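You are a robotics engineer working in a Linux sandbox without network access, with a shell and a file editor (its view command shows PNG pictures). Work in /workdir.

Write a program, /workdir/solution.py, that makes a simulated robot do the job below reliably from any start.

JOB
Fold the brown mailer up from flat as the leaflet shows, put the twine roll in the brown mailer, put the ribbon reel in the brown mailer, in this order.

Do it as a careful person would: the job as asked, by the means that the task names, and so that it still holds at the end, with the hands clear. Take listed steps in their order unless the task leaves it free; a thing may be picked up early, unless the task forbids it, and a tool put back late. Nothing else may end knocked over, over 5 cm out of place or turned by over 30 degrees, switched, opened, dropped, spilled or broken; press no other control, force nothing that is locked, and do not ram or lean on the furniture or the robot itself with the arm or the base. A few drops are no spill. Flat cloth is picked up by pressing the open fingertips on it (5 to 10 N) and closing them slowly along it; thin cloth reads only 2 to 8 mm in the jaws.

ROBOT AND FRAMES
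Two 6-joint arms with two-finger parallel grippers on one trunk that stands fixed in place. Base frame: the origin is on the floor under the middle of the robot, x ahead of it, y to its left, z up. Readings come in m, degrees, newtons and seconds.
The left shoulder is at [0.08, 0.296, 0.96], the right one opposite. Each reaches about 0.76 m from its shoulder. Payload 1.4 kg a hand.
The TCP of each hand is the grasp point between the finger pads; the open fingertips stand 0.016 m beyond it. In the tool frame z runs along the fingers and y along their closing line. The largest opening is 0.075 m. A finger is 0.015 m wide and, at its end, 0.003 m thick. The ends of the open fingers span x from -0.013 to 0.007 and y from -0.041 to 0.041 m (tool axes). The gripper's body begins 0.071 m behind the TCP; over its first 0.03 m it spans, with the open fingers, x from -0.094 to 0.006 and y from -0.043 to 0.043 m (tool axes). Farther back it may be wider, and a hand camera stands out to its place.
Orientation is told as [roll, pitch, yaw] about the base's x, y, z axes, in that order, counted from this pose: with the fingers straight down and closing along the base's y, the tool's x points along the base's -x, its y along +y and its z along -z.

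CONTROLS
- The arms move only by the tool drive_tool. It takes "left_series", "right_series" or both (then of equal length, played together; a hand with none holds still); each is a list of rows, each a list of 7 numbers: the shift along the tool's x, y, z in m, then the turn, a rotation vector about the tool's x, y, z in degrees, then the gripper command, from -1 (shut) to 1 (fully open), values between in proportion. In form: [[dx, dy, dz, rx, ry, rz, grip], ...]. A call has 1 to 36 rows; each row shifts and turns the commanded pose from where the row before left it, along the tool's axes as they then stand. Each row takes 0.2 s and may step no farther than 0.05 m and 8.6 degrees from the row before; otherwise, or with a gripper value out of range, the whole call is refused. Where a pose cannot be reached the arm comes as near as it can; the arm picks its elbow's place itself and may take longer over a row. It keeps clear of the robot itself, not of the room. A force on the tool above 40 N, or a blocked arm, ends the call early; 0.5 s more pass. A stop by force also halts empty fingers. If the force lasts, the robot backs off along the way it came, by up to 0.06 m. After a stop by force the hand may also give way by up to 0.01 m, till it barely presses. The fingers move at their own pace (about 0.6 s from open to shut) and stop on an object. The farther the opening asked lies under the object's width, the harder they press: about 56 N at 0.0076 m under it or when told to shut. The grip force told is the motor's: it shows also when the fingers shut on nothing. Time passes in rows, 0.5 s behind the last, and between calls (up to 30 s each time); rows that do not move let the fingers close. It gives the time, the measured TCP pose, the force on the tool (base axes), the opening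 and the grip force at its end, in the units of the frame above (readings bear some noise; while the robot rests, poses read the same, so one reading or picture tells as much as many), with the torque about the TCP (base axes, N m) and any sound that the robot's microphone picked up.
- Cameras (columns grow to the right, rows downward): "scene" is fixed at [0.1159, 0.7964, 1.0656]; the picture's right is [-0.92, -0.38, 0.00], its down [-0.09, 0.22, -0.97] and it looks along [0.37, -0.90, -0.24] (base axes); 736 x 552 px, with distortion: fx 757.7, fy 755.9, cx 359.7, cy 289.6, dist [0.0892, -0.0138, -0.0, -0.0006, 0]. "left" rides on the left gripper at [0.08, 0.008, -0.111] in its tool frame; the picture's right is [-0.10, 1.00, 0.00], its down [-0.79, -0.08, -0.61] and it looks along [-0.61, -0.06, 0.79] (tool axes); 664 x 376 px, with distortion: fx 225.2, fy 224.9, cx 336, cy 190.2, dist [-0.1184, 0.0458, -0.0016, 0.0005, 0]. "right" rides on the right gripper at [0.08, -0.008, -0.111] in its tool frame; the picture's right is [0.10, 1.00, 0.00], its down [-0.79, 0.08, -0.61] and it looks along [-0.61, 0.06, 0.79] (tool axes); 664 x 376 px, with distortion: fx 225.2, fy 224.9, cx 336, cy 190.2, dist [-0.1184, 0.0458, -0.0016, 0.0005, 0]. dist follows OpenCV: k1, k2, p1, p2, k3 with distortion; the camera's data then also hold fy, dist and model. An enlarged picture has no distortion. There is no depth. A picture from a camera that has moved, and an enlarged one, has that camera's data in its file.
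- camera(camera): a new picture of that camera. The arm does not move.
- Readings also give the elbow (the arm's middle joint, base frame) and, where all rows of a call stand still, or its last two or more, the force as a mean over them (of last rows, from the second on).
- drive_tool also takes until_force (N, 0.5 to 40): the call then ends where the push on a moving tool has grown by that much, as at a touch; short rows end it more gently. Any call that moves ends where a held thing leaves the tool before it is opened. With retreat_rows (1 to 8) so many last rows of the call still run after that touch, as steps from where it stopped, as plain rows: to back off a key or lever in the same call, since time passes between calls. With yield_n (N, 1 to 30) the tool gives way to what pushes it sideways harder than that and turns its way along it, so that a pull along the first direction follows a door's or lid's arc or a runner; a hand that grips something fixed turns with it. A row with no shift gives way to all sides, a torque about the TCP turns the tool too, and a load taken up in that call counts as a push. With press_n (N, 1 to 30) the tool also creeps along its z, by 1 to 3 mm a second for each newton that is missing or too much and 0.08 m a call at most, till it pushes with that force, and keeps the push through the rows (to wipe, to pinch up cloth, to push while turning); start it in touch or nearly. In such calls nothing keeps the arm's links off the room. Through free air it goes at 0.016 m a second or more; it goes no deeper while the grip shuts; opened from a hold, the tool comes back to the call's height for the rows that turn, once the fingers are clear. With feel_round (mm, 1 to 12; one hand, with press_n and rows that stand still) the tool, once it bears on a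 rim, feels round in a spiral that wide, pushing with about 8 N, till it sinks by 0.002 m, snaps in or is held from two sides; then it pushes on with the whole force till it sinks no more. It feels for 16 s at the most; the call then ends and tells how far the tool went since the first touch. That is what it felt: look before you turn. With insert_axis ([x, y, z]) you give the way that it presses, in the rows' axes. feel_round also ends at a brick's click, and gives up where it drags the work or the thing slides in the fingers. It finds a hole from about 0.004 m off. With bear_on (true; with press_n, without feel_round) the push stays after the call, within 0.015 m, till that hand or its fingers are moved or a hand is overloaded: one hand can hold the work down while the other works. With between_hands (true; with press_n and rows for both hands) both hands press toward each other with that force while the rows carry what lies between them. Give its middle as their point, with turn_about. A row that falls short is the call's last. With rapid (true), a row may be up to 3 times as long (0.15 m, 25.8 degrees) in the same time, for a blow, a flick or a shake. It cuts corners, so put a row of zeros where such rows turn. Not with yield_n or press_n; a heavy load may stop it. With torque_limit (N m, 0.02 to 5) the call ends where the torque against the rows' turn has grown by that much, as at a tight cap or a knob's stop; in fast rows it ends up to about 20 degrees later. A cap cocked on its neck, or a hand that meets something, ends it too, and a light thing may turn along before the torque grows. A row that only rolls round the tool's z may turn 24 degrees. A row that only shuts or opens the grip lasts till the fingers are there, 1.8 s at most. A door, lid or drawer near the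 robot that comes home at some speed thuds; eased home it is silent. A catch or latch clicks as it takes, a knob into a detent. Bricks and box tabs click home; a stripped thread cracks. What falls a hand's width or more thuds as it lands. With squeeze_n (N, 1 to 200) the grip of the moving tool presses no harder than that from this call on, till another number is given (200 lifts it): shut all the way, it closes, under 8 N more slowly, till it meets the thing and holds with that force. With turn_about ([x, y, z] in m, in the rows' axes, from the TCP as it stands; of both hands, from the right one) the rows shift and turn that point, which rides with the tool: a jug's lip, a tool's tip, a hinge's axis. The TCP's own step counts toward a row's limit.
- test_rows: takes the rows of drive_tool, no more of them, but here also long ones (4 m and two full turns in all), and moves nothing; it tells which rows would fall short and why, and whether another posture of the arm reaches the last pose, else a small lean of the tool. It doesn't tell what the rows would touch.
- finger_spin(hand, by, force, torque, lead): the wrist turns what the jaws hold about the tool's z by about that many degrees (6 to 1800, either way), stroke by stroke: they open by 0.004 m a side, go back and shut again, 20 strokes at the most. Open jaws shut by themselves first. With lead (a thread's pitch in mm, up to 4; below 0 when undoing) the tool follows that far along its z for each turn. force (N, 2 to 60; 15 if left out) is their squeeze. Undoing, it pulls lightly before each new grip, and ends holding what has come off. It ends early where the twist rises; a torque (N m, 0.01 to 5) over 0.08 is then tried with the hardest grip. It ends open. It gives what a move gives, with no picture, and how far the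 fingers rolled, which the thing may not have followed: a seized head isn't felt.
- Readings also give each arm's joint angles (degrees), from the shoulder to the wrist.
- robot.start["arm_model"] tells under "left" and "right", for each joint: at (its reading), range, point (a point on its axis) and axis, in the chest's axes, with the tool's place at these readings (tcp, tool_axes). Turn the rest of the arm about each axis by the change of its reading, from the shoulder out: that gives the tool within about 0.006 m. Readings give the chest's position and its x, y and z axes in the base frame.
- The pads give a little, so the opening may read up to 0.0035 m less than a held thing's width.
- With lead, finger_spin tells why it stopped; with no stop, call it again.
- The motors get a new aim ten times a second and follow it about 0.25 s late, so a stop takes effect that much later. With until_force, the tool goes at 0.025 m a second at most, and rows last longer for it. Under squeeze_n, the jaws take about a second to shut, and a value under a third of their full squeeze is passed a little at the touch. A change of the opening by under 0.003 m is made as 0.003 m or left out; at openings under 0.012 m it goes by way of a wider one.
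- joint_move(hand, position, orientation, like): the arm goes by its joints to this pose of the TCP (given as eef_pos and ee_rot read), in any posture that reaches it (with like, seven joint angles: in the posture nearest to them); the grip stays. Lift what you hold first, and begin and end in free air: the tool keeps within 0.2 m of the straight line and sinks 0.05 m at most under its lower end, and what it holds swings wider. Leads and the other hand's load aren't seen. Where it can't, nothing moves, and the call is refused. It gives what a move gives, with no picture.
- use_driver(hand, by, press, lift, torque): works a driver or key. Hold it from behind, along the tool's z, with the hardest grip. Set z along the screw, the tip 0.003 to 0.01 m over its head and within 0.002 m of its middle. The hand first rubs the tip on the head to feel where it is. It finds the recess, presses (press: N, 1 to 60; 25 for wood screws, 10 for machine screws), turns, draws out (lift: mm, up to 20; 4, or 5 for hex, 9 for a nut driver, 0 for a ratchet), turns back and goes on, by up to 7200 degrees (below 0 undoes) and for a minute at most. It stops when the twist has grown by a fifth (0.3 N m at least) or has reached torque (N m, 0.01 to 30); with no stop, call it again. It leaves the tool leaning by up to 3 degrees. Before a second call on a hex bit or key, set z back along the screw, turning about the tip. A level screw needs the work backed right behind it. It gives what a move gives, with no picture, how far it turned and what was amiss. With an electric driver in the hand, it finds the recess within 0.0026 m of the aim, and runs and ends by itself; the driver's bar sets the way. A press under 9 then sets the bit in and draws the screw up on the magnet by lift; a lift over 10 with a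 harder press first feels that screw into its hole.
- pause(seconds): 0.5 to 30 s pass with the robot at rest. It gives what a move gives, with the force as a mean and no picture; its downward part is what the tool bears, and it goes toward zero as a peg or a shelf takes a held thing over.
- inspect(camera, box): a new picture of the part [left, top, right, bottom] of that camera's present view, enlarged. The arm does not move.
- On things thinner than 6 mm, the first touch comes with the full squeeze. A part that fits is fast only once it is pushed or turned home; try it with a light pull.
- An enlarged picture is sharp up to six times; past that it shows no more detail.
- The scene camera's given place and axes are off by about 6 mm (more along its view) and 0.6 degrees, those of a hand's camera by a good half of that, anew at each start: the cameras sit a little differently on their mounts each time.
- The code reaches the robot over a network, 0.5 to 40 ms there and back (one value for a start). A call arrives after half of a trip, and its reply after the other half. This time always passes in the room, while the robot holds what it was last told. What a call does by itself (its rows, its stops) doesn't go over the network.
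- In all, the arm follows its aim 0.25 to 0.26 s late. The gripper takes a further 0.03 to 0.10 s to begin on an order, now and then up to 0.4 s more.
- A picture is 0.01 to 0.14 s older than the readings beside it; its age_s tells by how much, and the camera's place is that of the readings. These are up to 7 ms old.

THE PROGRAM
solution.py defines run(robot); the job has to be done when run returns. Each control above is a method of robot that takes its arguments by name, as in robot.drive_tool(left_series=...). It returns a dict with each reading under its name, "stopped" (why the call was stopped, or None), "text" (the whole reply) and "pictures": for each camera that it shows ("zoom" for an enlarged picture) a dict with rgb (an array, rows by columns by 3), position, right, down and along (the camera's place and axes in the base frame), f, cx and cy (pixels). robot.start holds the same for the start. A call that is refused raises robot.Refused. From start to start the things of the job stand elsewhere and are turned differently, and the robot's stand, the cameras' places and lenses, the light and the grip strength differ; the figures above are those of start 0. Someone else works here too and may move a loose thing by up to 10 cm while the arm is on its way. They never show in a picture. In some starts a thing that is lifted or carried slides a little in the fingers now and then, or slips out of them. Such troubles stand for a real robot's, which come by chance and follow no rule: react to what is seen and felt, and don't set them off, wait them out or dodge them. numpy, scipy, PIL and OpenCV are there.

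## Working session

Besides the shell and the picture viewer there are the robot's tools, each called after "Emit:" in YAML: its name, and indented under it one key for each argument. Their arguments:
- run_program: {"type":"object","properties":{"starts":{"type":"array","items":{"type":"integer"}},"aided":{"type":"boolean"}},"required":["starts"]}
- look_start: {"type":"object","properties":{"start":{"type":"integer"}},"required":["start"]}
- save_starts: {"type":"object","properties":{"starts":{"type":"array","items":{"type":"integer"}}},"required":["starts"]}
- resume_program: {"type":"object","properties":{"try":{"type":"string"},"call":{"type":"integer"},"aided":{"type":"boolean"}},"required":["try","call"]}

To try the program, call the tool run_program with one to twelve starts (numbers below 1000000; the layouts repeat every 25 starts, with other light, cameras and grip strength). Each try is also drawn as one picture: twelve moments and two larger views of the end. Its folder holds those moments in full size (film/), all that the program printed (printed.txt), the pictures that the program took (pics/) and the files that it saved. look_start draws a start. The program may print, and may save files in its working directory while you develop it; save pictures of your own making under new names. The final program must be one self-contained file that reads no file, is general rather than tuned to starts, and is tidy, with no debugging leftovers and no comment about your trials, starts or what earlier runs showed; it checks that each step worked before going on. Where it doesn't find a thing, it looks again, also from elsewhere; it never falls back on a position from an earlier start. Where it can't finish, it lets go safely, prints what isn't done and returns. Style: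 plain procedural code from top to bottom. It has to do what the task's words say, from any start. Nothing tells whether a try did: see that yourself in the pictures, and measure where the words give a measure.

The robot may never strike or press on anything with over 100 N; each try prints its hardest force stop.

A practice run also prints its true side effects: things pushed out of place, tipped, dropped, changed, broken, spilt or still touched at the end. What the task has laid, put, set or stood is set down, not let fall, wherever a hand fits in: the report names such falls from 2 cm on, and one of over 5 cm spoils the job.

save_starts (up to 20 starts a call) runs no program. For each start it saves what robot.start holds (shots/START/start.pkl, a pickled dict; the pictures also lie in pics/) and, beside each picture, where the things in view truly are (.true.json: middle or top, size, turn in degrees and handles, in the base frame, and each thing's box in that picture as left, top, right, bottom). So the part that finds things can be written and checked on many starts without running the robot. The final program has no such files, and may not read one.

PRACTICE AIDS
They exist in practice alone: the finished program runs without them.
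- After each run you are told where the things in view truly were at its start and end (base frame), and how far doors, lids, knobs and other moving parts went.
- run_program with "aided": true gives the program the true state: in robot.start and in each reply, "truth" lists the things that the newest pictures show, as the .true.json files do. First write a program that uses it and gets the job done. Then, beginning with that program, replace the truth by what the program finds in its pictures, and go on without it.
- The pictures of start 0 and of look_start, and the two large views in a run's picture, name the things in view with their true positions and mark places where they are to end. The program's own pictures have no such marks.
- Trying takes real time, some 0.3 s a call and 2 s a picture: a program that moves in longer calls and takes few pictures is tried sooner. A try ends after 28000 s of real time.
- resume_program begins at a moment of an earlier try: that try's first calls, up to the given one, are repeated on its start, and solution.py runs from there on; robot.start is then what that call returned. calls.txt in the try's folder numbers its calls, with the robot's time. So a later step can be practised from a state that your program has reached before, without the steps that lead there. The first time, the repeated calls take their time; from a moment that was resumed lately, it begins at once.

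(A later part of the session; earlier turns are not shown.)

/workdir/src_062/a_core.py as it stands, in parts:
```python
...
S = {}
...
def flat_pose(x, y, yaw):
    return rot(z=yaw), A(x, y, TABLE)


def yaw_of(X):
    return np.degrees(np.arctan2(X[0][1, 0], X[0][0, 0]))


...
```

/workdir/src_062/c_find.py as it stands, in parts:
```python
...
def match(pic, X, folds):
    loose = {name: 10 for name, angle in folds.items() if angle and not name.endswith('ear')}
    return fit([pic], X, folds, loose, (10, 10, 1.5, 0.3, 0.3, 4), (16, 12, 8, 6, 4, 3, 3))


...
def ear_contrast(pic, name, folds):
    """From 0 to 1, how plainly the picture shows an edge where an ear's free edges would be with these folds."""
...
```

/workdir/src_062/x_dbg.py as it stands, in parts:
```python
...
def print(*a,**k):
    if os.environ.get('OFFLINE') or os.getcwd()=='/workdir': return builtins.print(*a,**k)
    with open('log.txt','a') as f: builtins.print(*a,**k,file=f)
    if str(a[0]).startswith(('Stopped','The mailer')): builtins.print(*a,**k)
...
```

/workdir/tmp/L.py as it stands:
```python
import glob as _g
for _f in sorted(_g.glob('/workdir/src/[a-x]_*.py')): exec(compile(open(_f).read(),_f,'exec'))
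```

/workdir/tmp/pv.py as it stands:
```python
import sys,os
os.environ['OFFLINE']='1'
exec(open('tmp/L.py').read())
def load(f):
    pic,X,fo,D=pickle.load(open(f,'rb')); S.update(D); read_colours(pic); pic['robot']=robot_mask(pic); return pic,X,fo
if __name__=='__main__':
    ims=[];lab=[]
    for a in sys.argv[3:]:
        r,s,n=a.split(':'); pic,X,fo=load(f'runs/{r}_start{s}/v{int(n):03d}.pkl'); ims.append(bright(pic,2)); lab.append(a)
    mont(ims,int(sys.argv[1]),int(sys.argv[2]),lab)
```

```bash
cd /workdir; for s in 50 53 55 57 67; do echo "== $s"; sed -n '/MARK clamped/,/MARK left/p' runs/062_start$s/log.txt | grep -E "shut|eased|down|let up|again|closed|seat|clamp|swung" | sed 's/  */ /g' | cut -c1-140; done
```

```text
== 50
== MARK clamped call 545 t 856.4
 clamped w2.5 d5.1 | ro22 rt10 ri8 | M[-7,-1,0] y-4 t0 r:[-9,-44,21] f[-1,-1,1]
 shut 7 w19.8 B86.7 lbe95.6 lo1.0 rfe89.4 rbe89.3 ro88.9 rt94.2 ri66.9 | | M[-8,-3,-1] y-2 t0 r:[-6,12,24] f[2,3,-1]
 shut 12 w19.5 | | r:[-6,12,24] f[2,3,-1]
 shut 25 w17.0 rt85.4 ri79.4 | | M[-7,-2,-1] y-2 t0 r:[-5,11,24] f[0,1,0]
 shut 45 w9.0 ro89.9 rt70.5 ri109.6 | | r:[-5,8,24] f[-3,-2,1]
 eased w9.0 | | 
 down 9 w9.0 | | r:[-6,7,23] f[-1,1,14]
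 down 15 w9.0 lbe95.0 | | r:[-7,7,22] f[-2,2,19]
 again ro89.1 rt72.0 ri98.9 | | M[-7,-1,0] y-1 t0 r:[-3,8,26] f[-1,1,-2]
 shut 7 w9.6 ro90.0 rt69.9 ri110.1 | | r:[-3,7,25] f[0,1,1]
 down 9 w10.2 rt81.4 ri99.0 | | M[-7,-1,-1] y-1 t0 r:[-5,7,15] f[0,2,9] heard: click
closed 1 | | M[-7,-1,0] y-1 t1 
 seat 8 B87.3 lbe94.4 rfe90.0 rbe90.0 rt89.4 ri89.8 | | M[-3,1,-1] y1 t0 r:[-10,15,51] f[-2,0,10]
 seat 16 rt94.3 ri84.9 | | M[-4,1,-1] y1 t0 r:[-11,14,47] f[-1,-1,17]
seated | | M[-4,1,0] y1 t1 
clamp wall w8.7 | ri86 | M[-3,2,-1] y1 t0 r:[-3,2,15] f[1,2,17]
 clamped w3.4 d4.2 | lo28 lt12 li3 | l:[4,-42,26] f[0,-2,2]
 shut 7 w19.5 F88.9 lfe89.4 lbe89.4 lo88.8 lt92.9 li68.8 rfe89.4 rbe89.4 ri85.8 | | M[2,-1,-1] y-1 t0 l:[2,8,27] f[0,0,2]
 shut 12 w19.2 lt92.1 li69.9 | | l:[3,8,27] f[3,-1,3]
 shut 25 w18.0 lo89.8 lt86.4 li76.8 | | l:[2,9,27] f[0,1,3]
 shut 45 w8.7 F88.2 lt68.7 li111.3 | | M[3,0,-1] y-1 t0 l:[2,6,28] f[0,-1,-2]
 eased w8.7 | | 
 down 9 w8.4 | | l:[4,6,24] f[1,-1,16]
 down 15 w8.4 | | l:[5,6,21] f[3,-1,22]
 again lo89.1 lt74.9 li96.3 | | M[3,0,0] y-1 t0 l:[3,6,23] f[-1,1,-3]
 shut 7 w8.7 lo89.9 lt72.5 li107.6 | | l:[4,5,22] f[-1,1,0]
 eased w8.7 | | 
 down 9 w8.7 | | M[3,-1,-1] y-1 t0 l:[6,6,18] f[3,-2,12]
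 down 15 w8.7 lt73.2 li107.0 | | l:[8,6,16] f[3,-1,18]
 again lt75.6 li103.4 rt94.9 | | M[3,0,0] y-1 t0 l:[7,3,20] f[-2,1,-2]
 shut 7 w8.7 lt76.9 | | M[3,-1,0] y-1 t0 l:[8,4,20] f[1,-1,0]
 eased w8.7 | | 
 down 9 w8.7 | | M[3,-1,-1] y-1 t0 l:[10,5,15] f[1,1,13]
 down 15 w8.7 lt77.6 li102.7 | | l:[12,6,13] f[3,-1,17]
 again li101.2 | | M[3,0,0] y-1 t0 l:[9,3,21] f[0,0,-1]
 shut 7 w9.3 lt78.7 | | l:[9,4,20] f[0,0,0]
 down 9 w9.3 lt80.3 li100.1 | | M[3,-1,-1] y-1 t0 l:[11,5,13] f[2,-1,11] heard: click
closed 1 | | M[3,0,0] y-1 t0 
 seat 8 F89.1 lt87.3 li91.9 | | l:[8,18,52] f[1,0,9]
 seat 16 lt95.0 li85.3 | | l:[9,17,47] f[0,-1,15]
seated | | M[3,-2,0] y-0 t0 
== 53
== MARK clamped call 567 t 909.1
 clamped w3.2 d4.8 | lbe89 ro23 rt11 ri11 | M[-7,-5,-1] y-4 t0 r:[-9,-43,23] f[-1,-2,0]
 shut 7 w20.9 B87.6 lbe93.1 lo1.0 rfe89.4 rbe89.4 ro89.1 rt96.6 ri63.2 | | r:[-7,13,27] f[1,2,1]
 shut 12 w20.2 rt93.9 ri66.4 | | r:[-7,13,27] f[-1,0,0]
 shut 25 w17.5 rfe90.1 rbe90.0 ro90.5 rt82.5 ri81.7 | | r:[-6,13,27] f[-1,0,2]
 shut 45 w9.0 lbe92.5 rfe89.5 rt70.2 ri109.9 | | M[-8,-7,0] y-3 t0 r:[-5,10,28] f[3,1,-1]
 eased w9.7 ro89.9 rt71.1 ri109.0 | | M[-7,-6,0] y-3 t0 
 down 9 w9.9 rt81.2 ri99.2 | | M[-7,-6,-1] y-3 t0 r:[-5,9,21] f[-3,-1,10] heard: click
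closed 1 | | M[-7,-6,0] y-3 t0 
 seat 8 lbe91.9 rbe89.4 rt86.2 ri93.0 | | M[-2,-1,-1] y-0 t0 r:[-11,19,50] f[-1,0,9]
 seat 16 B88.2 rt95.0 ri84.2 | | r:[-12,17,46] f[0,1,15]
seated | | M[-2,-1,0] y-0 t0 
clamp wall w8.8 | ri87 | M[-2,-1,-1] y-0 t0 r:[-7,3,17] f[1,2,19]
 clamped w3.1 d3.1 | lo21 lt21 li1 | M[2,0,-1] y-0 t0 l:[6,-46,20] f[0,-4,1]
 shut 7 w19.4 F88.8 lfe89.5 lbe89.4 lo88.9 lt93.7 li67.6 rt93.9 ri86.6 | | l:[6,8,26] f[0,2,3]
 shut 12 w19.3 | | l:[6,8,26] f[0,3,1]
 shut 25 w17.6 lo90.1 lt86.1 li76.9 | | l:[6,8,26] f[-1,1,1]
 shut 45 w15.7 lbe90.0 lt78.9 li87.3 | | l:[6,7,26] f[1,0,4]
 let up w21.8 lbe89.3 lo88.3 lt81.1 li79.6 | | 
 shut 12 w16.4 lo89.3 li84.8 | | l:[6,7,26] f[0,0,2]
 shut 25 w14.6 lbe90.0 lo90.5 lt75.4 li93.2 | | l:[6,7,26] f[0,-1,2]
 shut 45 w8.6 lt69.6 li110.5 | | l:[5,4,26] f[2,-1,6]
 eased w8.6 | | 
 down 9 w9.5 lbe89.4 lo89.5 lt85.9 li94.6 | | l:[8,4,13] f[-1,0,9] heard: click
closed 1 | | 
 seat 8 lt89.6 li89.6 | | l:[8,15,51] f[0,0,8]
 seat 16 lt95.1 li84.1 | | l:[9,14,47] f[1,0,16]
seated | | 
== 55
== MARK clamped call 483 t 771.8
 clamped w2.4 d4.2 | ro23 rt11 ri7 | M[-7,-6,0] y-3 t1 r:[-9,-43,24] f[0,-1,0]
 shut 7 w11.2 B79.9 lbe94.7 lo1.1 rfe89.5 rbe90.1 ro89.8 rt68.7 ri107.8 | | r:[-5,9,26] f[0,0,2]
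 shut 12 w9.2 ri110.9 | | M[-7,-5,0] y-3 t1 r:[-4,9,26] f[1,2,0]
 down 9 w9.6 B80.5 | | M[-7,-5,-1] y-3 t0 r:[-6,10,22] f[0,0,12]
 down 15 w9.6 rt69.6 | | r:[-9,10,14] f[-2,1,13]
 again rbe89.3 rt66.9 ri106.1 | | M[-7,-5,0] y-3 t0 r:[-5,9,24] f[0,0,-3]
 shut 7 w9.6 rt68.3 ri111.7 | | r:[-6,8,24] f[1,2,0]
 down 9 w9.6 | | M[-7,-5,-1] y-3 t0 r:[-8,9,20] f[-3,-1,13]
 down 15 w10.0 B81.2 rt69.9 ri110.1 | | r:[-13,10,6] f[1,2,9]
 again B83.7 lbe93.9 rt66.5 ri105.7 | | M[-6,-4,2] y-2 t2 r:[-7,9,24] f[0,1,-2]
 shut 7 w9.6 rt69.9 ri110.1 | | M[-6,-4,1] y-2 t2 r:[-8,8,24] f[1,1,0]
 down 9 w9.6 B81.4 | | M[-6,-4,-1] y-2 t0 r:[-11,8,18] f[-2,0,11]
 down 15 w9.6 rt71.1 ri109.0 | | r:[-13,9,12] f[0,2,13]
 again B82.1 ro89.2 rt66.8 ri103.9 | | M[-5,-3,0] y-2 t0 r:[-7,9,24] f[0,1,-2]
 shut 7 w8.8 ro90.0 rt69.4 ri110.7 | | M[-6,-3,0] y-2 t0 r:[-8,7,23] f[0,-1,0]
 eased w8.8 | | M[-5,-3,0] y-2 t0 
 down 9 w8.8 | | M[-5,-3,-1] y-2 t0 r:[-10,9,20] f[-1,0,13]
 down 15 w8.8 | | r:[-11,9,18] f[-1,-1,18]
closed 0 | rbe85 ro52 rt47 ri66 | M[-6,-4,0] y-2 t0 
 shut 7 w10.0 B82.8 lbe96.2 rt70.1 ri109.9 | | M[-7,-3,0] y-3 t0 r:[-11,8,18] f[1,2,0]
 down 9 w9.6 rt72.6 ri107.6 | | M[-7,-3,-1] y-3 t0 r:[-12,9,14] f[-2,0,11]
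 down 15 w10.0 rt75.3 ri104.9 | | r:[-15,9,9] f[-1,1,12]
 again lbe95.2 rt73.8 | | M[-6,-2,0] y-2 t0 r:[-8,6,22] f[5,4,-3]
 shut 7 w9.6 rt73.0 ri107.1 | | r:[-9,7,22] f[1,1,0]
 down 9 w9.6 lbe94.5 rt76.1 ri104.1 | | M[-5,-2,-1] y-2 t0 r:[-10,7,17] f[-3,-1,14]
 down 15 w10.0 rt78.7 ri101.7 | | r:[-13,8,9] f[0,2,12]
 again rt76.0 ri102.9 | | M[-5,-1,0] y-1 t0 r:[-10,5,21] f[0,0,-2]
 shut 7 w9.2 rt74.7 ri105.6 | | r:[-9,6,20] f[0,0,0]
 down 9 w9.2 lbe93.9 rt75.4 ri104.8 | | M[-4,-1,-1] y-1 t0 r:[-11,7,17] f[-2,1,12]
 down 15 w9.6 rt79.1 ri101.3 | | r:[-15,7,6] f[0,2,11]
 again rt76.9 ri102.1 | | M[-4,-1,0] y-1 t0 r:[-11,4,21] f[1,0,-1]
 shut 7 w9.2 B83.4 lbe93.3 rt75.2 ri105.1 | | M[-4,0,0] y0 t0 r:[-10,6,21] f[0,-2,0]
 down 9 w9.6 rt77.5 ri102.8 | | M[-4,0,-1] y0 t0 r:[-12,6,15] f[-1,0,10]
 down 15 w9.6 rt78.4 ri101.9 | | r:[-17,6,3] f[1,1,10]
closed 0 | | M[-3,0,0] y0 t0 
 seat 8 F88.6 lbe92.4 rt81.0 ri98.1 | | M[-2,-1,-1] y1 t0 r:[-15,20,51] f[0,0,8]
 seat 16 ro89.4 rt91.6 ri87.6 | | r:[-17,20,46] f[2,3,14]
seated | | M[-2,0,1] y1 t2 
clamp wall w8.8 | ri89 | M[-2,0,-1] y1 t0 r:[-9,5,12] f[-2,0,18]
 clamped w2.8 d4.3 | lo29 lt11 li1 | l:[6,-42,26] f[1,-1,1]
 shut 7 w20.0 lfe91.9 lbe89.5 lo89.8 lt98.4 li59.8 rt92.9 | | l:[6,8,26] f[0,2,1]
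 shut 12 w19.6 lt95.8 li63.4 | | l:[6,8,26] f[-1,3,2]
 shut 25 w18.4 lt90.9 li69.9 | | l:[6,7,26] f[-1,1,2]
 shut 45 w16.4 lt84.8 li79.1 ro90.2 | | M[0,2,0] y-0 t0 l:[7,7,27] f[1,-1,3]
 let up w22.4 lfe89.3 lo88.3 lt86.7 li70.9 | | 
 shut 12 w17.2 lo89.4 lt85.7 li78.5 | | l:[6,7,26] f[1,-2,2]
 shut 25 w16.4 lo90.0 lt82.5 li82.4 | | M[0,2,-1] y-0 t0 l:[6,8,26] f[-1,0,2]
 shut 45 w15.2 lfe90.1 lt77.9 li88.9 | | l:[7,8,26] f[0,-1,3]
 let up w20.8 lfe89.3 lo88.2 lt80.1 li79.7 | | M[0,2,0] y-0 t0 
 shut 12 w16.8 lo89.4 lt83.9 li81.0 | | M[0,2,-1] y-0 t0 l:[6,7,25] f[0,0,1]
 shut 25 w16.0 lo90.3 lt79.7 li86.2 | | l:[6,7,25] f[2,-2,2]
 shut 45 w8.4 lt69.9 li110.1 | | M[1,2,-1] y-0 t0 l:[7,5,26] f[2,-1,1]
 eased w8.4 | | 
 down 9 w8.4 | | l:[8,4,24] f[2,0,16]
 down 15 w8.4 lt70.5 | | l:[9,4,23] f[2,-1,21]
 again lo88.9 lt76.7 li93.2 | | M[1,2,0] y-0 t0 l:[5,6,23] f[0,1,-2]
 shut 7 w8.8 lo89.9 lt71.4 li108.7 | | M[1,2,-1] y-0 t0 l:[6,4,22] f[1,-1,0]
 eased w8.8 | | 
 down 9 w8.8 | | l:[8,4,20] f[2,0,16]
 down 15 w8.8 | | l:[9,5,19] f[2,-1,20]
 again lt76.5 li102.5 | | M[1,2,0] y-0 t0 l:[10,2,21] f[-1,0,-2]
 shut 7 w9.2 lt78.0 | | l:[10,3,21] f[1,0,1]
 down 9 w8.8 | | M[1,2,-1] y-0 t0 l:[12,3,18] f[1,0,13]
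 down 15 w8.8 | | l:[13,3,16] f[3,-1,19]
 again li100.9 | | M[1,3,0] y-0 t0 l:[10,4,22] f[0,0,-1]
 shut 7 w9.2 lt78.9 li101.5 | | l:[11,4,21] f[-1,0,1]
 down 9 w9.2 lt80.8 li99.6 | | M[1,3,-1] y-0 t0 l:[12,4,16] f[3,-2,14] heard: click
closed 1 | | M[1,3,0] y-0 t0 
 seat 8 F89.3 lt88.6 li90.6 | | l:[10,19,50] f[3,-2,10]
 seat 16 lt94.6 li84.6 | | l:[12,19,46] f[1,0,16]
seated | | 
== 57
== MARK clamped call 517 t 844.6
 clamped w2.9 d4.6 | ro20 rt18 ri4 | M[-3,-3,-1] y-3 t0 r:[-7,-45,21] f[0,-1,2]
 shut 7 w19.4 B88.0 lbe93.3 lo1.1 rfe89.5 rbe89.4 ro89.2 rt98.1 ri61.1 | | r:[0,11,29] f[-1,1,3]
 shut 12 w19.4 | | r:[0,11,29] f[0,0,2]
 shut 25 w18.2 ro89.8 rt92.6 ri67.9 | | r:[0,11,29] f[1,1,2]
 shut 45 w15.8 rbe90.0 ro90.5 rt82.5 ri81.7 | | M[-5,-6,-1] y-3 t0 r:[0,12,29] f[0,0,5]
 let up w22.1 rbe89.3 ro88.2 rt84.1 ri73.6 | | M[-5,-6,0] y-3 t0 
 shut 12 w16.8 ro89.1 ri80.9 | | M[-5,-6,-1] y-3 t0 r:[0,10,28] f[1,1,3]
 shut 25 w16.1 ro90.4 rt79.9 ri85.8 | | r:[0,10,28] f[1,1,3]
 shut 45 w9.1 lbe92.7 rt69.8 ri110.3 | | M[-5,-5,-1] y-3 t0 r:[0,8,28] f[1,2,1]
 eased w9.8 ro89.8 rt73.8 ri106.4 | | M[-5,-5,0] y-3 t0 
 down 9 w10.1 rt82.1 ri98.3 | | M[-5,-5,-1] y-3 t0 r:[0,7,19] f[-1,1,10] heard: click
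closed 1 | | M[-5,-5,0] y-3 t0 
 seat 8 rt90.8 ri88.5 | | r:[-7,18,51] f[-2,0,7]
 seat 16 rt95.0 ri84.2 | | r:[-8,15,48] f[0,1,15]
seated | | 
clamp wall w8.9 | ri86 | r:[-6,3,11] f[-1,-2,16]
 clamped w2.9 d4.1 | lo30 lt9 li2 | M[2,1,-1] y0 t0 l:[8,-43,25] f[-1,-2,0]
 shut 7 w20.2 F88.9 lfe91.5 lbe89.4 lo89.5 lt98.3 li60.5 rt94.1 ri86.5 | | l:[6,8,26] f[0,1,2]
 shut 12 w19.4 lfe90.4 lt96.6 li63.5 | | l:[6,8,26] f[1,2,1]
 shut 25 w18.7 lt93.2 li67.3 | | l:[6,8,26] f[0,0,1]
 shut 45 w17.8 lo90.1 lt89.3 li72.3 | | M[2,0,-1] y-0 t0 l:[6,8,26] f[-1,0,2]
 let up w24.0 lfe89.3 lo88.4 li66.5 | | 
 shut 12 w18.5 lo89.0 lt91.1 li71.2 | | l:[6,7,26] f[0,0,1]
 shut 25 w17.8 lo89.7 lt87.7 li75.0 | | l:[6,8,26] f[-1,0,2]
 shut 45 w8.9 lt69.2 li110.8 | | l:[6,4,26] f[-2,4,0]
 eased w8.6 | | 
 down 9 w8.6 | | l:[8,4,23] f[3,-2,14]
 down 15 w8.6 lt69.9 li110.2 | | l:[10,6,21] f[2,-1,18]
 again lo89.0 lt74.2 li95.5 | | M[2,0,0] y-0 t0 l:[6,6,24] f[0,-1,-2]
 shut 7 w9.1 lo90.0 lt69.0 li111.0 | | M[2,0,-1] y-0 t0 l:[7,4,24] f[-1,1,0]
 eased w9.1 | | 
 down 9 w9.4 lt80.4 li100.0 | | l:[9,5,17] f[2,0,10] heard: click
closed 1 | | 
 seat 8 lfe90.0 lbe90.0 lt87.6 li91.6 | | l:[12,17,49] f[0,0,9]
 seat 16 lt94.9 li84.3 | | l:[14,16,44] f[0,1,14]
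seated | | 
== 67
== MARK clamped call 466 t 746.5
 clamped w2.9 d2.5 | ro22 rt16 ri4 | M[-7,-3,0] y-4 t0 r:[-8,-46,23] f[-1,-1,1]
 shut 7 w21.2 B89.0 lbe93.6 lo0.8 rfe89.5 rbe89.4 ro88.9 rt96.8 ri63.3 | | r:[-6,11,25] f[0,3,0]
 shut 12 w21.2 | | r:[-6,11,25] f[0,0,1]
 shut 25 w19.8 ro90.0 rt90.2 ri71.0 | | r:[-6,11,25] f[1,2,2]
 shut 45 w9.4 lbe92.9 rt68.6 ri111.4 | | M[-7,-5,-1] y-4 t0 r:[-5,8,26] f[3,4,0]
 down 9 w10.1 rt80.8 ri99.6 | | r:[-6,7,19] f[-1,-1,12] heard: click
closed 1 | | M[-7,-4,0] y-3 t0 
 seat 8 rt87.1 ri92.2 | | r:[-10,17,50] f[-1,0,8]
 seat 16 rt95.1 ri84.1 | | r:[-12,16,46] f[-1,1,15]
seated | | M[-4,0,0] y0 t0 
clamp wall w8.6 | F89 ri86 | M[-4,0,-1] y0 t0 r:[-6,3,12] f[1,3,16]
 clamped w2.9 d3.9 | lo29 lt10 li2 | M[0,0,0] y0 t1 l:[6,-42,27] f[2,0,1]
 shut 7 w19.8 F89.0 lfe92.0 lbe89.5 lo89.6 lt98.3 li60.3 rt94.5 ri86.0 | | l:[4,9,27] f[0,1,2]
 shut 12 w19.4 | | l:[4,8,27] f[-1,1,2]
 shut 25 w18.7 lo90.3 lt93.8 li65.6 | | l:[4,9,27] f[0,1,2]
 shut 45 w18.0 lt90.2 li70.3 | | l:[4,9,27] f[0,1,4]
 let up w24.1 lfe89.3 lo88.4 li64.3 | | 
 shut 12 w18.7 lo89.3 lt93.4 li67.4 | | l:[5,8,27] f[-1,2,2]
 shut 25 w17.6 lo90.4 lt88.1 li73.5 | | l:[5,8,27] f[-1,0,3]
 shut 45 w16.9 lfe90.0 lt84.9 li78.0 | | l:[5,8,27] f[1,-1,2]
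 let up w23.0 lfe89.3 lo88.2 lt85.5 li70.8 | | 
 shut 12 w17.6 lo89.6 lt86.9 li76.5 | | l:[5,8,26] f[2,-1,2]
 shut 25 w16.6 lfe89.9 lo90.4 lt82.3 li82.0 | | l:[5,9,27] f[0,0,2]
 shut 45 w14.4 lt76.3 li91.6 | | l:[5,8,27] f[2,-2,2]
 let up w20.5 lfe89.3 lo88.3 lt79.8 li80.6 | | 
 shut 12 w15.5 lo89.6 lt78.9 li88.6 | | l:[4,7,26] f[0,1,2]
 shut 25 w13.3 lfe90.0 lo90.5 lt72.8 li97.9 | | l:[5,7,26] f[0,-1,3]
 shut 45 w8.6 F88.2 lt68.4 li111.6 | | l:[5,5,26] f[0,0,1]
 eased w9.4 | | 
 down 9 w9.4 lt85.7 li94.8 | | l:[5,5,17] f[1,0,11] heard: click
closed 1 | | 
 seat 8 F89.3 lo89.5 lt87.6 li91.6 | | M[1,-2,-1] y-0 t0 l:[9,19,49] f[0,0,9]
 seat 16 lt95.0 li84.2 | | l:[11,20,46] f[1,1,15]
seated | | M[1,-2,0] y-0 t0 
```

```bash
cd /workdir
for s in 50 52 53 54 55 57 58 64 65 67 73 74; do echo "== $s"; sed -n '/MARK ears/,/MARK clamped/p' runs/062_start$s/log.txt | grep -v MARK| sed 's/  */ /g' | cut -c1-130; done
```

```text
== 50
 SEE31 left [465, 13] -90 d[-2,1,0] y-0.5 236 0.98 F88/78 tuck19 B63 lid-2 ri17 li18
 around | | M[2,-1,-1] y1 t0 l:[34,86,36] f[-6,4,2]
 on ear w2.2 | | l:[36,85,34] f[0,-1,0]
 swung | B85 | l:[21,84,26] f[-1,0,8]
clamp w2.2 | | l:[17,83,19] f[-3,0,16]
unpin | | M[2,-1,0] y1 t0 
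== 52
 SEE26 left [446, -28] -88 d[-2,-2,-2] y0.2 239 0.96 F90/74 tuck24 B62 lid-2 ri13 li13
 around | | M[2,2,-1] y-0 t0 l:[33,85,37] f[-2,1,0]
 on ear w2.2 | lbe90 | l:[35,84,37] f[1,0,0]
 swung | B86 | l:[20,84,26] f[-2,3,3]
clamp w2.2 | | l:[17,87,23] f[-2,1,18]
unpin | B88 | M[2,2,0] y-0 t0 
== 53
 SEE35 left [457, -15] -91 d[-2,1,-2] y0.2 230 0.94 F94/78 tuck20 B63 lid-2 ri18 li16
 around | | M[2,-1,-1] y-0 t0 l:[36,89,35] f[-1,-1,2]
 on ear w2.0 | | l:[36,85,35] f[-2,1,-1]
 swung | B85 lbe89 | l:[23,86,26] f[-2,0,5]
clamp w2.0 | | l:[19,86,21] f[-1,0,16]
unpin | | M[2,-1,0] y-0 t0 
== 54
 SEE28 left [478, 10] -91 d[-3,0,-2] y0.7 248 0.98 F90/76 tuck21 B66 lid-5 ri13 li14
 around | | M[3,0,-1] y-1 t0 l:[33,85,36] f[-2,0,1]
 on ear w2.0 | lbe89 | l:[36,84,35] f[1,-1,-1]
 swung | B87 | l:[21,85,26] f[-2,1,5]
clamp w2.0 | | l:[16,82,20] f[-1,0,15]
unpin | | M[3,1,0] y-1 t0 
== 55
 SEE26 left [446, -19] -91 d[-1,-1,-1] y-0.5 176 0.79 F88/76 tuck14 B76/62 lid-1 ri14 li14
 around | | l:[29,85,34] f[-3,1,1]
 on ear w2.0 | lbe90 | l:[31,85,34] f[0,0,1]
 swung | B76 | l:[23,85,28] f[1,-1,4]
clamp w2.0 | | l:[18,86,23] f[-1,-1,16]
unpin | | 
== 57
 SEE29 left [467, -21] -88 d[-2,0,-2] y0.1 229 0.97 F89/76 tuck24 B62 lid-4 ri17 li15
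 around | | M[2,0,-1] y-0 t0 l:[32,86,38] f[-3,1,0]
 on ear w2.2 | lbe90 | l:[33,85,37] f[1,0,2]
 swung | B84 | l:[19,86,27] f[-1,0,4]
clamp w2.2 | | l:[14,84,20] f[-4,2,15]
unpin | | M[2,0,0] y-0 t0 
== 58
 SEE29 left [449, 22] -90 d[-1,1,-1] y-0.1 228 1.0 F89/77 tuck23 B63 lid-3 ri17 li19
 around | | l:[34,86,37] f[-2,1,1]
 on ear w1.9 | lbe90 | l:[36,85,36] f[0,1,1]
 swung | B85 | l:[21,86,27] f[-2,0,5]
clamp w1.9 | | l:[17,87,22] f[-4,0,16]
unpin | | 
== 64
 SEE33 left [455, 18] -92 d[-2,1,-1] y0.2 233 0.98 F88/78 tuck20 B67/64 lid-10 ri16 li16
 around | | M[2,-1,-1] y-0 t0 l:[32,86,34] f[-3,0,0]
 on ear w2.1 | | l:[34,85,34] f[1,0,0]
 swung | B86 | l:[21,85,25] f[0,0,5]
clamp w2.1 | | l:[17,86,20] f[-2,-1,17]
unpin | | M[2,-1,0] y-0 t0 
== 65
 SEE38 left [464, -31] -90 d[-3,-1,-2] y0.1 227 1.01 F90/74 tuck19 B65 lid-8 ri22 li17
 around | | M[3,1,-1] y-0 t0 l:[33,84,38] f[-4,2,0]
 on ear w2.0 | lbe89 | l:[33,84,35] f[-1,0,0]
 swung | B88 | l:[19,83,24] f[-2,1,4]
clamp w2.0 | | l:[15,84,20] f[-1,0,16]
unpin | | M[3,1,0] y-0 t0 
== 67
 SEE25 left [460, 8] -91 d[0,1,-1] y0.0 239 0.98 F90/76 tuck21 B66/63 lid-5 ri15 li14
 around | | l:[33,83,36] f[-9,4,2]
 on ear w2.2 | lbe90 | l:[35,84,35] f[-1,-1,0]
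 swung | B87 | l:[21,83,25] f[-5,4,4]
clamp w2.2 | | l:[17,85,21] f[0,1,16]
unpin | | 
== 73
 SEE24 left [443, -22] -91 d[-3,-1,-2] y0.8 226 0.93 F91/76 tuck23 B63 lid-3 ri16 li17
 around | | M[3,1,-1] y-1 t0 l:[34,83,39] f[-8,4,1]
 on ear w2.0 | lbe90 | l:[34,84,36] f[-1,-1,-1]
 swung | B86 | l:[20,84,26] f[-1,0,4]
clamp w2.0 | | l:[15,84,21] f[-3,1,18]
unpin | | M[3,1,0] y-1 t0 
== 74
 SEE25 left [438, 28] -93 d[-2,-1,-2] y-0.2 228 0.96 F89/75 tuck19 B65 lid-5 ri17 li15
 around | | M[2,1,-1] y0 t0 l:[33,86,36] f[-2,0,0]
 on ear w2.2 | lbe89 | l:[34,85,35] f[0,1,0]
 swung | B86 | l:[21,86,25] f[1,-1,4]
clamp w2.2 | | l:[15,86,21] f[-4,0,19]
unpin | | M[2,2,0] y0 t0 
```

```bash
cd /workdir; cat tmp/st.py; for p in '^clamp w' '^straight' '^  clamped' '^top' '^  shut 7'; do echo "-- $p"; python3 tmp/st.py 062 B,F "$p" ears 1; done; sed -n '/MARK clamped/,/^top/p' runs/062_start52/log.txt | sed 's/  */ /g' | cut -c1-130
```

```text
import re,sys,glob
run=sys.argv[1]; keys=sys.argv[2].split(','); pat=re.compile(sys.argv[3]); frm=sys.argv[4] if len(sys.argv)>4 else 'ready'
for d in sorted(glob.glob(f'runs/{run}_start*'),key=lambda s:int(s.split('start')[1])):
    st={}; out=[]; on=False
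    for l in open(d+'/log.txt'):
        if 'MARK '+frm in l: on=True
        if 'SEE' in l or l.startswith(('found','sight','misfit','CUT')):
            if on and 'SEE' in l and pat.search(l): out.append('SEE '+' '.join(t for t in l.split() if re.match('(%s)-?\d'%'|'.join(keys),t)))
            continue
        for k,v in re.findall(r'(?<![\w\[])(F|B|lid|tuck|[lr](?:fe|be|w|o|t|i))(-?\d+\.?\d*)',l): st[k]=float(v) if '.' in v or abs(float(v)-st.get(k,-99))>.6 else st[k]
        if on and pat.search(l): out.append(l.split('|')[0].split()[0]+' '+' '.join(f'{k}{st.get(k,0):.0f}' for k in keys))
    print(d.split('start')[1],'; '.join(out[:int(sys.argv[5]) if len(sys.argv)>5 else 99]))
-- ^clamp w
50 clamp B85 F79
52 clamp B86 F74
53 clamp B85 F78
54 clamp B87 F76
55 clamp B76 F77
57 clamp B84 F78
58 clamp B85 F79
64 clamp B86 F78
65 clamp B88 F76
67 clamp B87 F76
73 clamp B86 F77
74 clamp B86 F75
-- ^straight
50 straight B86 F87
52 straight B89 F87
53 straight B86 F88
54 straight B88 F88
55 straight B78 F87
57 straight B85 F88
58 straight B86 F87
64 straight B88 F88
65 straight B89 F86
67 straight B88 F87
73 straight B88 F87
74 straight B87 F88
-- ^  clamped
50 clamped B86 F87
52 clamped B89 F87
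53 clamped B86 F88
54 clamped B88 F88
55 clamped B78 F87
57 clamped B85 F88
58 clamped B86 F87
64 clamped B88 F88
65 clamped B89 F86
67 clamped B88 F87
73 clamped B88 F87
74 clamped B87 F88
-- ^top
50 top B86 F87
52 top B92 F87
53 top B86 F88
54 top B88 F88
55 top B79 F87
57 top B87 F88
58 top B86 F87
64 top B88 F88
65 top B89 F86
67 top B88 F87
73 top B89 F87
74 top B87 F88
-- ^  shut 7
50 shut B87 F87
52 shut B92 F87
53 shut B88 F88
54 shut B90 F88
55 shut B80 F87
57 shut B88 F88
58 shut B87 F87
64 shut B89 F88
65 shut B90 F86
67 shut B89 F87
73 shut B90 F87
74 shut B90 F88
== MARK clamped call 483 t 757.5
 SEE27 right [448, -32] -88 d[2,-1,-1] y-0.2 238 0.98 F90/74 tuck22 B90 lid-4 ri13 li14
 upright 1.5 F92.7 B88.9 lfe95.7 lbe87.3 lt0.9 li12.8 rfe95.5 rbe85.9 rt0.7 | | M[-1,3,0] y1 t0 r:[-57,-75,37] f[0,-3,1]
straight F86.8 ri11.5 | | r:[-95,-151,68] f[-4,3,-3]
 SEE28 right [451, -33] -86 d[2,-2,-1] y0.5 240 0.99 F90/87 tuck22 B92 lid-4/-0 ri13 li14
 (-101, np.float64(3.9000000000000004)) w36 [-104. 5.] | | M[-2,2,0] y-0 t0 
 (-96, 24) w36 [-100. 24.] | ro6 rt3 ri16 | 
 (-76, 32) w29 [-84. 33.] | ro8 rt8 ri24 | M[-2,2,0] y1 t0 
 deep w23.4 d-6.3 x4.0 | ro21 rt4 ri16 | M[-3,0,0] y-1 t0 
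 deep w15.4 d-2.8 x4.0 | lbe89 | M[-4,-1,0] y-2 t0 
 deep w15.4 d-0.6 x7.8 | | 
 clamped w2.6 d4.0 | rt18 ri2 | M[-4,-2,0] y-2 t0 r:[-10,-44,23] f[-4,0,3]
 roll 22 48 w2.9 | B90 ro20 ri5 | M[-4,-1,0] y-2 t0 r:[-9,-48,21] f[0,3,0]
 roll 10 45 w2.9 | ro8 rt33 | M[-4,-2,-1] y-3 t0 r:[-12,-51,9] f[-2,3,5]
 roll 6 32 w3.2 | ro1 rt52 | M[-6,-3,-1] y-3 t0 r:[-14,-50,4] f[8,1,0]
 roll 5 18 w3.2 | ro-0 rt67 | r:[-14,-50,2] f[-3,0,4]
 roll 4 4 w3.2 | rt79 | r:[-14,-49,3] f[-2,0,5]
 roll 3 -8 w2.9 | rt89 ri8 | M[-5,-3,-1] y-3 t0 r:[-14,-49,3] f[-3,0,8]
 roll 3 -16 w2.9 | rt95 ri10 | r:[-13,-49,4] f[-3,0,8]
 lifted w2.6 | ro30 rt61 ri6 | M[-3,-1,1] y-2 t1 r:[-5,-41,36] f[1,-1,-3]
top | B92 rt54 ri11 | M[-3,-1,0] y-2 t0 r:[-19,-51,99] f[-4,-2,-3]/workdir/tmp/st.py:8: SyntaxWarning: invalid escape sequence '\d'
  if on and 'SEE' in l and pat.search(l): out.append('SEE '+' '.join(t for t in l.split() if re.match('(%s)-?\d'%'|'.join(keys),t)))
/workdir/tmp/st.py:8: SyntaxWarning: invalid escape sequence '\d'
  if on and 'SEE' in l and pat.search(l): out.append('SEE '+' '.join(t for t in l.split() if re.match('(%s)-?\d'%'|'.join(keys),t)))
/workdir/tmp/st.py:8: SyntaxWarning: invalid escape sequence '\d'
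  if on and 'SEE' in l and pat.search(l): out.append('SEE '+' '.join(t for t in l.split() if re.match('(%s)-?\d'%'|'.join(keys),t)))
/workdir/tmp/st.py:8: SyntaxWarning: invalid escape sequence '\d'
  if on and 'SEE' in l and pat.search(l): out.append('SEE '+' '.join(t for t in l.split() if re.match('(%s)-?\d'%'|'.join(keys),t)))
/workdir/tmp/st.py:8: SyntaxWarning: invalid escape sequence '\d'
  if on and 'SEE' in l and pat.search(l): out.append('SEE '+' '.join(t for t in l.split() if re.match('(%s)-?\d'%'|'.join(keys),t)))
```

```bash
cd /workdir; for s in 74 73 64; do echo == $s; sed -n '/MARK ajar/,/MARK ears/p' runs/062_start$s/log.txt | sed 's/  */ /g' | cut -c1-130; done; grep -c . runs/062_start55/calls.txt; grep -n -i "click" runs/062_start55/calls.txt | head; head -5 runs/062_start55/calls.txt
```

```text
== 74
== MARK ajar call 396 t 599.2
hold | | M[2,1,-1] y0 t0 l:[-14,38,1] f[-4,1,23]
 SEE21 right [433, 23] -93 d[3,-3,-1] y0.2 205 0.87 F86/82 tuck18 B68 lid-4 ri17 li16
 ear 128 | B69 rbe125 | M[-3,3,-1] y-0 t0 r:[28,-62,33] f[-2,-3,1]
 ear 149 short 1 | B63 rbe140 | r:[41,-55,33] f[-1,-1,1]
right back ear | B60 rbe67 | r:[29,-165,54] f[0,3,-3]
 ear 128 | F77 rfe142 | r:[-29,-64,26] f[-2,-5,3]
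 ear 141 short 6 | F74 rfe155 | r:[-33,-58,26] f[2,-1,0]
 ear 147 short -3 | rfe167 | r:[-38,-55,25] f[2,1,0]
right front ear | rfe100 | M[-3,4,-1] y-0 t0 r:[-31,-165,54] f[3,0,-3]
 SEE22 right [434, 22] -93 d[2,-3,-1] y0.1 205 0.86 F90/74 tuck21 B61 lid-4 ri17 li16
 ear seen right back ear 0.24 0.14
 ear seen right front ear 1.0 0.86
unpin | | M[-2,3,-1] y-0 t0 
hold | | M[-2,4,-1] y-0 t0 r:[-14,-38,2] f[-3,-3,22]
 SEE23 left [436, 26] -94 d[-2,-2,-1] y-0.4 207 0.9 F88/74 tuck19 B62 lid-5 ri17 li16
 ear 128 | B70 lbe126 | M[2,2,-1] y0 t0 l:[29,62,31] f[-1,0,2]
 ear 149 short 1 | B63 lbe141 | l:[41,55,32] f[-2,3,2]
left back ear | lbe84 | l:[28,165,52] f[4,-1,-6]
 ear 128 | F77 lfe146 | l:[-28,63,22] f[3,1,-1]
 ear 141 short 3 | F75 lfe161 | l:[-35,57,23] f[2,1,-1]
 ear 144 short -2 | lfe165 | l:[-37,54,24] f[2,1,-2]
left front ear | lfe100 | M[1,2,-1] y0 t0 l:[-31,166,51] f[-3,-2,-1]
 SEE24 left [437, 27] -94 d[-2,-1,-2] y-0.3 223 0.95 F90/75 tuck19 B65 lid-5 ri17 li15
 ear seen left back ear 0.59 0.02
 ear seen left front ear 0.96 0.76
== MARK ears call 470 t 754.7
== 73
== MARK ajar call 411 t 605.9
hold | | M[3,1,-1] y0 t0 l:[-13,36,0] f[-2,1,22]
 SEE20 right [440, -29] -90 d[2,-2,-1] y0.1 209 0.88 F83/80 tuck17 B67 lid-1 ri16 li18
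 ear 128 | rbe122 | M[-2,2,-1] y-1 t0 r:[26,-62,30] f[-1,-1,1]
 ear 149 short 1 | B64 rbe139 | r:[41,-54,32] f[-2,-1,1]
right back ear | rbe83 | r:[28,-168,52] f[-3,1,-1]
 ear 128 | F75 rfe144 | r:[-28,-63,25] f[4,-2,-1]
 ear 141 short 2 | rfe162 | r:[-36,-58,23] f[2,-1,-1]
right front ear | rfe97 | r:[-32,-166,52] f[1,1,-3]
 SEE21 right [441, -29] -90 d[2,-1,-1] y1.1 221 0.91 F91/74 tuck17 B67 lid-4 ri15 li18
 ear seen right back ear 0.67 0.0
 ear seen right front ear 0.92 0.81
unpin | | M[-2,1,-1] y-1 t0 
hold | | M[-2,2,-1] y-1 t0 r:[-16,-43,-1] f[-5,-3,24]
 SEE22 left [442, -24] -91 d[-3,-2,-2] y0.8 208 0.87 F88/74 tuck23 B65 lid-4 ri16 li19
 ear 128 | B69 lbe129 | M[3,2,-1] y-1 t0 l:[28,59,32] f[-2,2,2]
 ear 149 short -1 | B63 lbe145 | l:[41,52,33] f[-1,1,0]
left back ear | lbe86 | M[2,2,-1] y-1 t0 l:[29,161,55] f[1,-1,-4]
 ear 128 | F77 lfe146 | M[2,3,-1] y-1 t0 l:[-28,59,27] f[2,1,-2]
 ear 141 short -1 | lfe163 | l:[-36,53,24] f[2,0,-1]
left front ear | lfe98 | l:[-30,163,51] f[1,-2,-2]
 SEE23 left [443, -23] -91 d[-2,-1,-2] y0.7 228 0.92 F91/76 tuck23 B63 lid-3 ri16 li17
 ear seen left back ear 0.46 0.0
 ear seen left front ear 0.8 0.85
== MARK ears call 484 t 756.5
== 64
== MARK ajar call 447 t 681.2
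hold | | M[2,0,-1] y-0 t0 l:[-13,36,0] f[-4,2,24]
 SEE28 right [452, 15] -91 d[3,0,-2] y0.5 208 0.92 F87/84 tuck24 B69 lid-10 ri17 li16
 ear 128 | rbe126 | M[-3,1,-1] y-0 t0 r:[28,-59,34] f[-1,-1,2]
 ear 149 short -3 | B64 rbe142 | r:[42,-52,35] f[-3,-3,1]
right back ear | rbe84 | M[-2,1,-1] y-0 t0 r:[31,-166,57] f[1,2,-5]
 ear 128 | F77 rfe141 | r:[-27,-61,28] f[-1,-1,1]
 ear 141 short 1 | F75 rfe158 | r:[-35,-55,26] f[3,-2,0]
right front ear | rfe95 | r:[-32,-165,56] f[5,0,-3]
 SEE29 right [453, 15] -91 d[2,-1,-2] y0.5 206 0.94 F87/75 tuck24 B66 lid-11 ri17 li16
 ear seen right back ear 0.73 0.08
 ear seen right front ear 0.75 0.83
unpin | | M[-2,2,-1] y-0 t0 
hold | | r:[-13,-38,1] f[-4,-2,23]
 SEE30 left [455, 18] -92 d[-1,0,-1] y0.2 219 0.93 F88/75 tuck20 B65 lid-8 ri16 li16
 ear 128 | B70 lbe131 | l:[28,60,28] f[-5,2,5]
 ear 149 short -1 | B64 lbe149 | l:[41,52,30] f[-2,1,2]
left back ear | lbe89 | l:[27,165,50] f[0,-1,-3]
 ear 128 | F79 lfe147 | l:[-30,62,22] f[3,1,-2]
 ear 141 short -3 | F78 lfe164 | l:[-38,55,22] f[2,0,-2]
left front ear | lfe98 | l:[-31,166,50] f[-3,-2,-1]
 SEE31 left [455, 18] -92 d[-1,1,-1] y0.2 242 0.99 F88/78 tuck20 B66 lid-9 ri16 li16
 ear seen left back ear 0.56 0.0
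 ear seen left front ear 0.65 0.83
 ear 128 | lfe151 | l:[-31,59,22] f[3,1,-1]
 ear 141 short -4 | lfe165 | l:[-38,54,21] f[2,0,-1]
left front ear | lfe99 | l:[-33,164,50] f[6,0,-4]
 SEE32 left [455, 18] -92 d[-1,1,-1] y0.2 237 0.98 F89/78 tuck20 B66 lid-8 ri16 li16
 ear seen left front ear 0.67 0.81
== MARK ears call 533 t 865.6
784
1 1.0 s joint_move
2 1.9 s joint_move
3 1.9 s camera
4 2.3 s camera
5 5.4 s drive_tool
```

```bash
cd /workdir; cat > tmp/e4.py <<'E'
exec(open('tmp/pv.py').read().split("if __name__")[0])
import re,glob
for d in sorted(glob.glob('runs/062_start*')):
    L=open(d+'/log.txt').read().split('\n')
    a=[i for i,l in enumerate(L) if 'MARK ajar' in l][0]; b=[i for i,l in enumerate(L) if 'MARK ears' in l][0]
    for l in L[a:b]:
        m=re.search(r'SEE(\d+) (\w+)',l)
        if not m: continue
        n,h=int(m.group(1)),m.group(2)
        pic,X,fo=load(f'{d}/v{n:03d}.pkl')
        F=match(pic,S['X'],S['folds']); S['X']=flat_pose(*F['X'][1][:2],yaw_of(F['X']))
        out=[]
        for wall,walls,lo in (('back',(58,61,64,67),76),('front',(72,76,80),76)):
            name=f'{h} {wall} ear'
            c=lambda angles:max(ear_contrast(pic,name,{wall:b,name:a}) for b in walls for a in angles)
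            out.append(f"{wall} true {fo.get(name,0):4.0f} in {c(range(lo,112,4)):.2f} mid {c(range(48,lo,4)):.2f} out {c(range(-40,48,4)):.2f}")
        print(d[-2:],h[0],' | '.join(out))
E
python3 tmp/e4.py
```

```text
50 r back true    0 in 0.02 mid 0.40 out 0.99 | front true  -12 in 0.14 mid 0.25 out 1.00
50 r back true    0 in 0.00 mid 0.03 out 0.83 | front true  -12 in 0.17 mid 0.23 out 1.00
50 r back true   83 in 0.72 mid 0.31 out 0.00 | front true   96 in 0.95 mid 0.22 out 0.60
50 l back true    0 in 0.06 mid 0.04 out 0.19 | front true  -12 in 0.15 mid 0.17 out 0.93
50 l back true   89 in 0.28 mid 0.11 out 0.00 | front true   99 in 0.84 mid 0.17 out 0.48
52 r back true    0 in 0.04 mid 0.04 out 0.69 | front true  -11 in 0.13 mid 0.23 out 0.97
52 r back true   86 in 0.72 mid 0.47 out 0.00 | front true   96 in 1.00 mid 0.22 out 0.47
52 l back true    0 in 0.03 mid 0.04 out 0.04 | front true  -11 in 0.11 mid 0.18 out 0.98
52 l back true   84 in 0.46 mid 0.15 out 0.00 | front true   96 in 0.68 mid 0.20 out 0.46
53 r back true    0 in 0.03 mid 0.19 out 0.91 | front true  -13 in 0.19 mid 0.25 out 1.00
53 r back true   87 in 0.61 mid 0.35 out 0.00 | front true   96 in 0.99 mid 0.24 out 0.61
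53 l back true    0 in 0.01 mid 0.01 out 0.19 | front true  -13 in 0.12 mid 0.19 out 0.85
53 l back true   87 in 0.39 mid 0.12 out 0.00 | front true   98 in 0.66 mid 0.18 out 0.43
54 r back true    0 in 0.25 mid 0.42 out 0.74 | front true  -13 in 0.11 mid 0.22 out 1.00
54 r back true    0 in 0.02 mid 0.07 out 0.73 | front true  -13 in 0.11 mid 0.20 out 1.00
54 r back true   84 in 0.67 mid 0.38 out 0.00 | front true   94 in 0.98 mid 0.23 out 0.60
54 l back true    0 in 0.02 mid 0.01 out 0.17 | front true  -13 in 0.09 mid 0.17 out 0.99
54 l back true   86 in 0.55 mid 0.18 out 0.00 | front true   98 in 0.90 mid 0.17 out 0.43
55 r back true    0 in 0.01 mid 0.05 out 0.89 | front true  -10 in 0.14 mid 0.25 out 0.96
55 r back true   85 in 0.61 mid 0.47 out 0.00 | front true   95 in 1.00 mid 0.21 out 0.46
55 l back true    1 in 0.00 mid 0.01 out 0.45 | front true  -10 in 0.17 mid 0.20 out 0.97
55 l back true   87 in 0.46 mid 0.08 out 0.00 | front true   95 in 0.78 mid 0.19 out 0.52
57 r back true    0 in 0.03 mid 0.06 out 0.81 | front true  -13 in 0.22 mid 0.29 out 0.85
57 r back true   86 in 0.61 mid 0.33 out 0.00 | front true   97 in 0.98 mid 0.23 out 0.57
57 l back true    0 in 0.02 mid 0.02 out 0.08 | front true  -13 in 0.11 mid 0.17 out 0.76
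57 l back true   84 in 0.24 mid 0.08 out 0.00 | front true   97 in 0.63 mid 0.18 out 0.51
58 r back true    0 in 0.02 mid 0.06 out 0.83 | front true  -13 in 0.19 mid 0.25 out 0.83
58 r back true   85 in 0.67 mid 0.44 out 0.00 | front true   98 in 0.98 mid 0.22 out 0.52
58 l back true    0 in 0.00 mid 0.01 out 0.16 | front true  -13 in 0.12 mid 0.17 out 0.94
58 l back true   88 in 0.27 mid 0.08 out 0.00 | front true   97 in 0.67 mid 0.21 out 0.51
64 r back true    0 in 0.02 mid 0.24 out 0.94 | front true  -16 in 0.20 mid 0.23 out 0.98
64 r back true   84 in 0.67 mid 0.52 out 0.00 | front true   95 in 0.73 mid 0.19 out 0.54
64 l back true    0 in 0.02 mid 0.03 out 0.33 | front true  -16 in 0.13 mid 0.18 out 0.98
64 l back true   89 in 0.51 mid 0.24 out 0.00 | front true   98 in 0.63 mid 0.19 out 0.48
64 l back true   89 in 0.50 mid 0.22 out 0.00 | front true   99 in 0.66 mid 0.17 out 0.47
65 r back true    0 in 0.31 mid 0.49 out 0.99 | front true  -10 in 0.11 mid 0.17 out 0.91
65 r back true    0 in 0.04 mid 0.08 out 0.83 | front true  -10 in 0.11 mid 0.17 out 0.96
65 r back true   85 in 0.67 mid 0.48 out 0.01 | front true   95 in 0.98 mid 0.23 out 0.48
65 l back true    0 in 0.05 mid 0.11 out 0.89 | front true  -10 in 0.17 mid 0.17 out 0.95
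65 l back true   84 in 0.61 mid 0.24 out 0.00 | front true   97 in 0.90 mid 0.26 out 0.57
67 r back true    0 in 0.28 mid 0.37 out 0.98 | front true  -12 in 0.11 mid 0.17 out 0.98
67 r back true    0 in 0.04 mid 0.08 out 0.83 | front true  -12 in 0.13 mid 0.17 out 0.98
67 r back true   87 in 0.68 mid 0.44 out 0.00 | front true   95 in 0.97 mid 0.22 out 0.45
67 l back true    0 in 0.03 mid 0.07 out 0.20 | front true  -12 in 0.13 mid 0.18 out 0.98
67 l back true   87 in 0.48 mid 0.11 out 0.00 | front true   98 in 0.74 mid 0.17 out 0.51
73 r back true    0 in 0.01 mid 0.04 out 0.77 | front true  -12 in 0.11 mid 0.23 out 0.95
73 r back true   83 in 0.61 mid 0.33 out 0.00 | front true   97 in 0.93 mid 0.19 out 0.43
73 l back true    0 in 0.02 mid 0.03 out 0.51 | front true  -12 in 0.11 mid 0.17 out 0.93
73 l back true   86 in 0.38 mid 0.21 out 0.00 | front true   98 in 0.83 mid 0.23 out 0.46
74 r back true    0 in 0.03 mid 0.10 out 0.91 | front true  -13 in 0.17 mid 0.29 out 0.97
74 r back true   67 in 0.21 mid 0.56 out 0.02 | front true  100 in 1.00 mid 0.22 out 0.47
74 l back true    0 in 0.02 mid 0.04 out 0.42 | front true  -13 in 0.14 mid 0.18 out 1.00
74 l back true   84 in 0.56 mid 0.18 out 0.00 | front true   99 in 0.96 mid 0.19 out 0.54
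```

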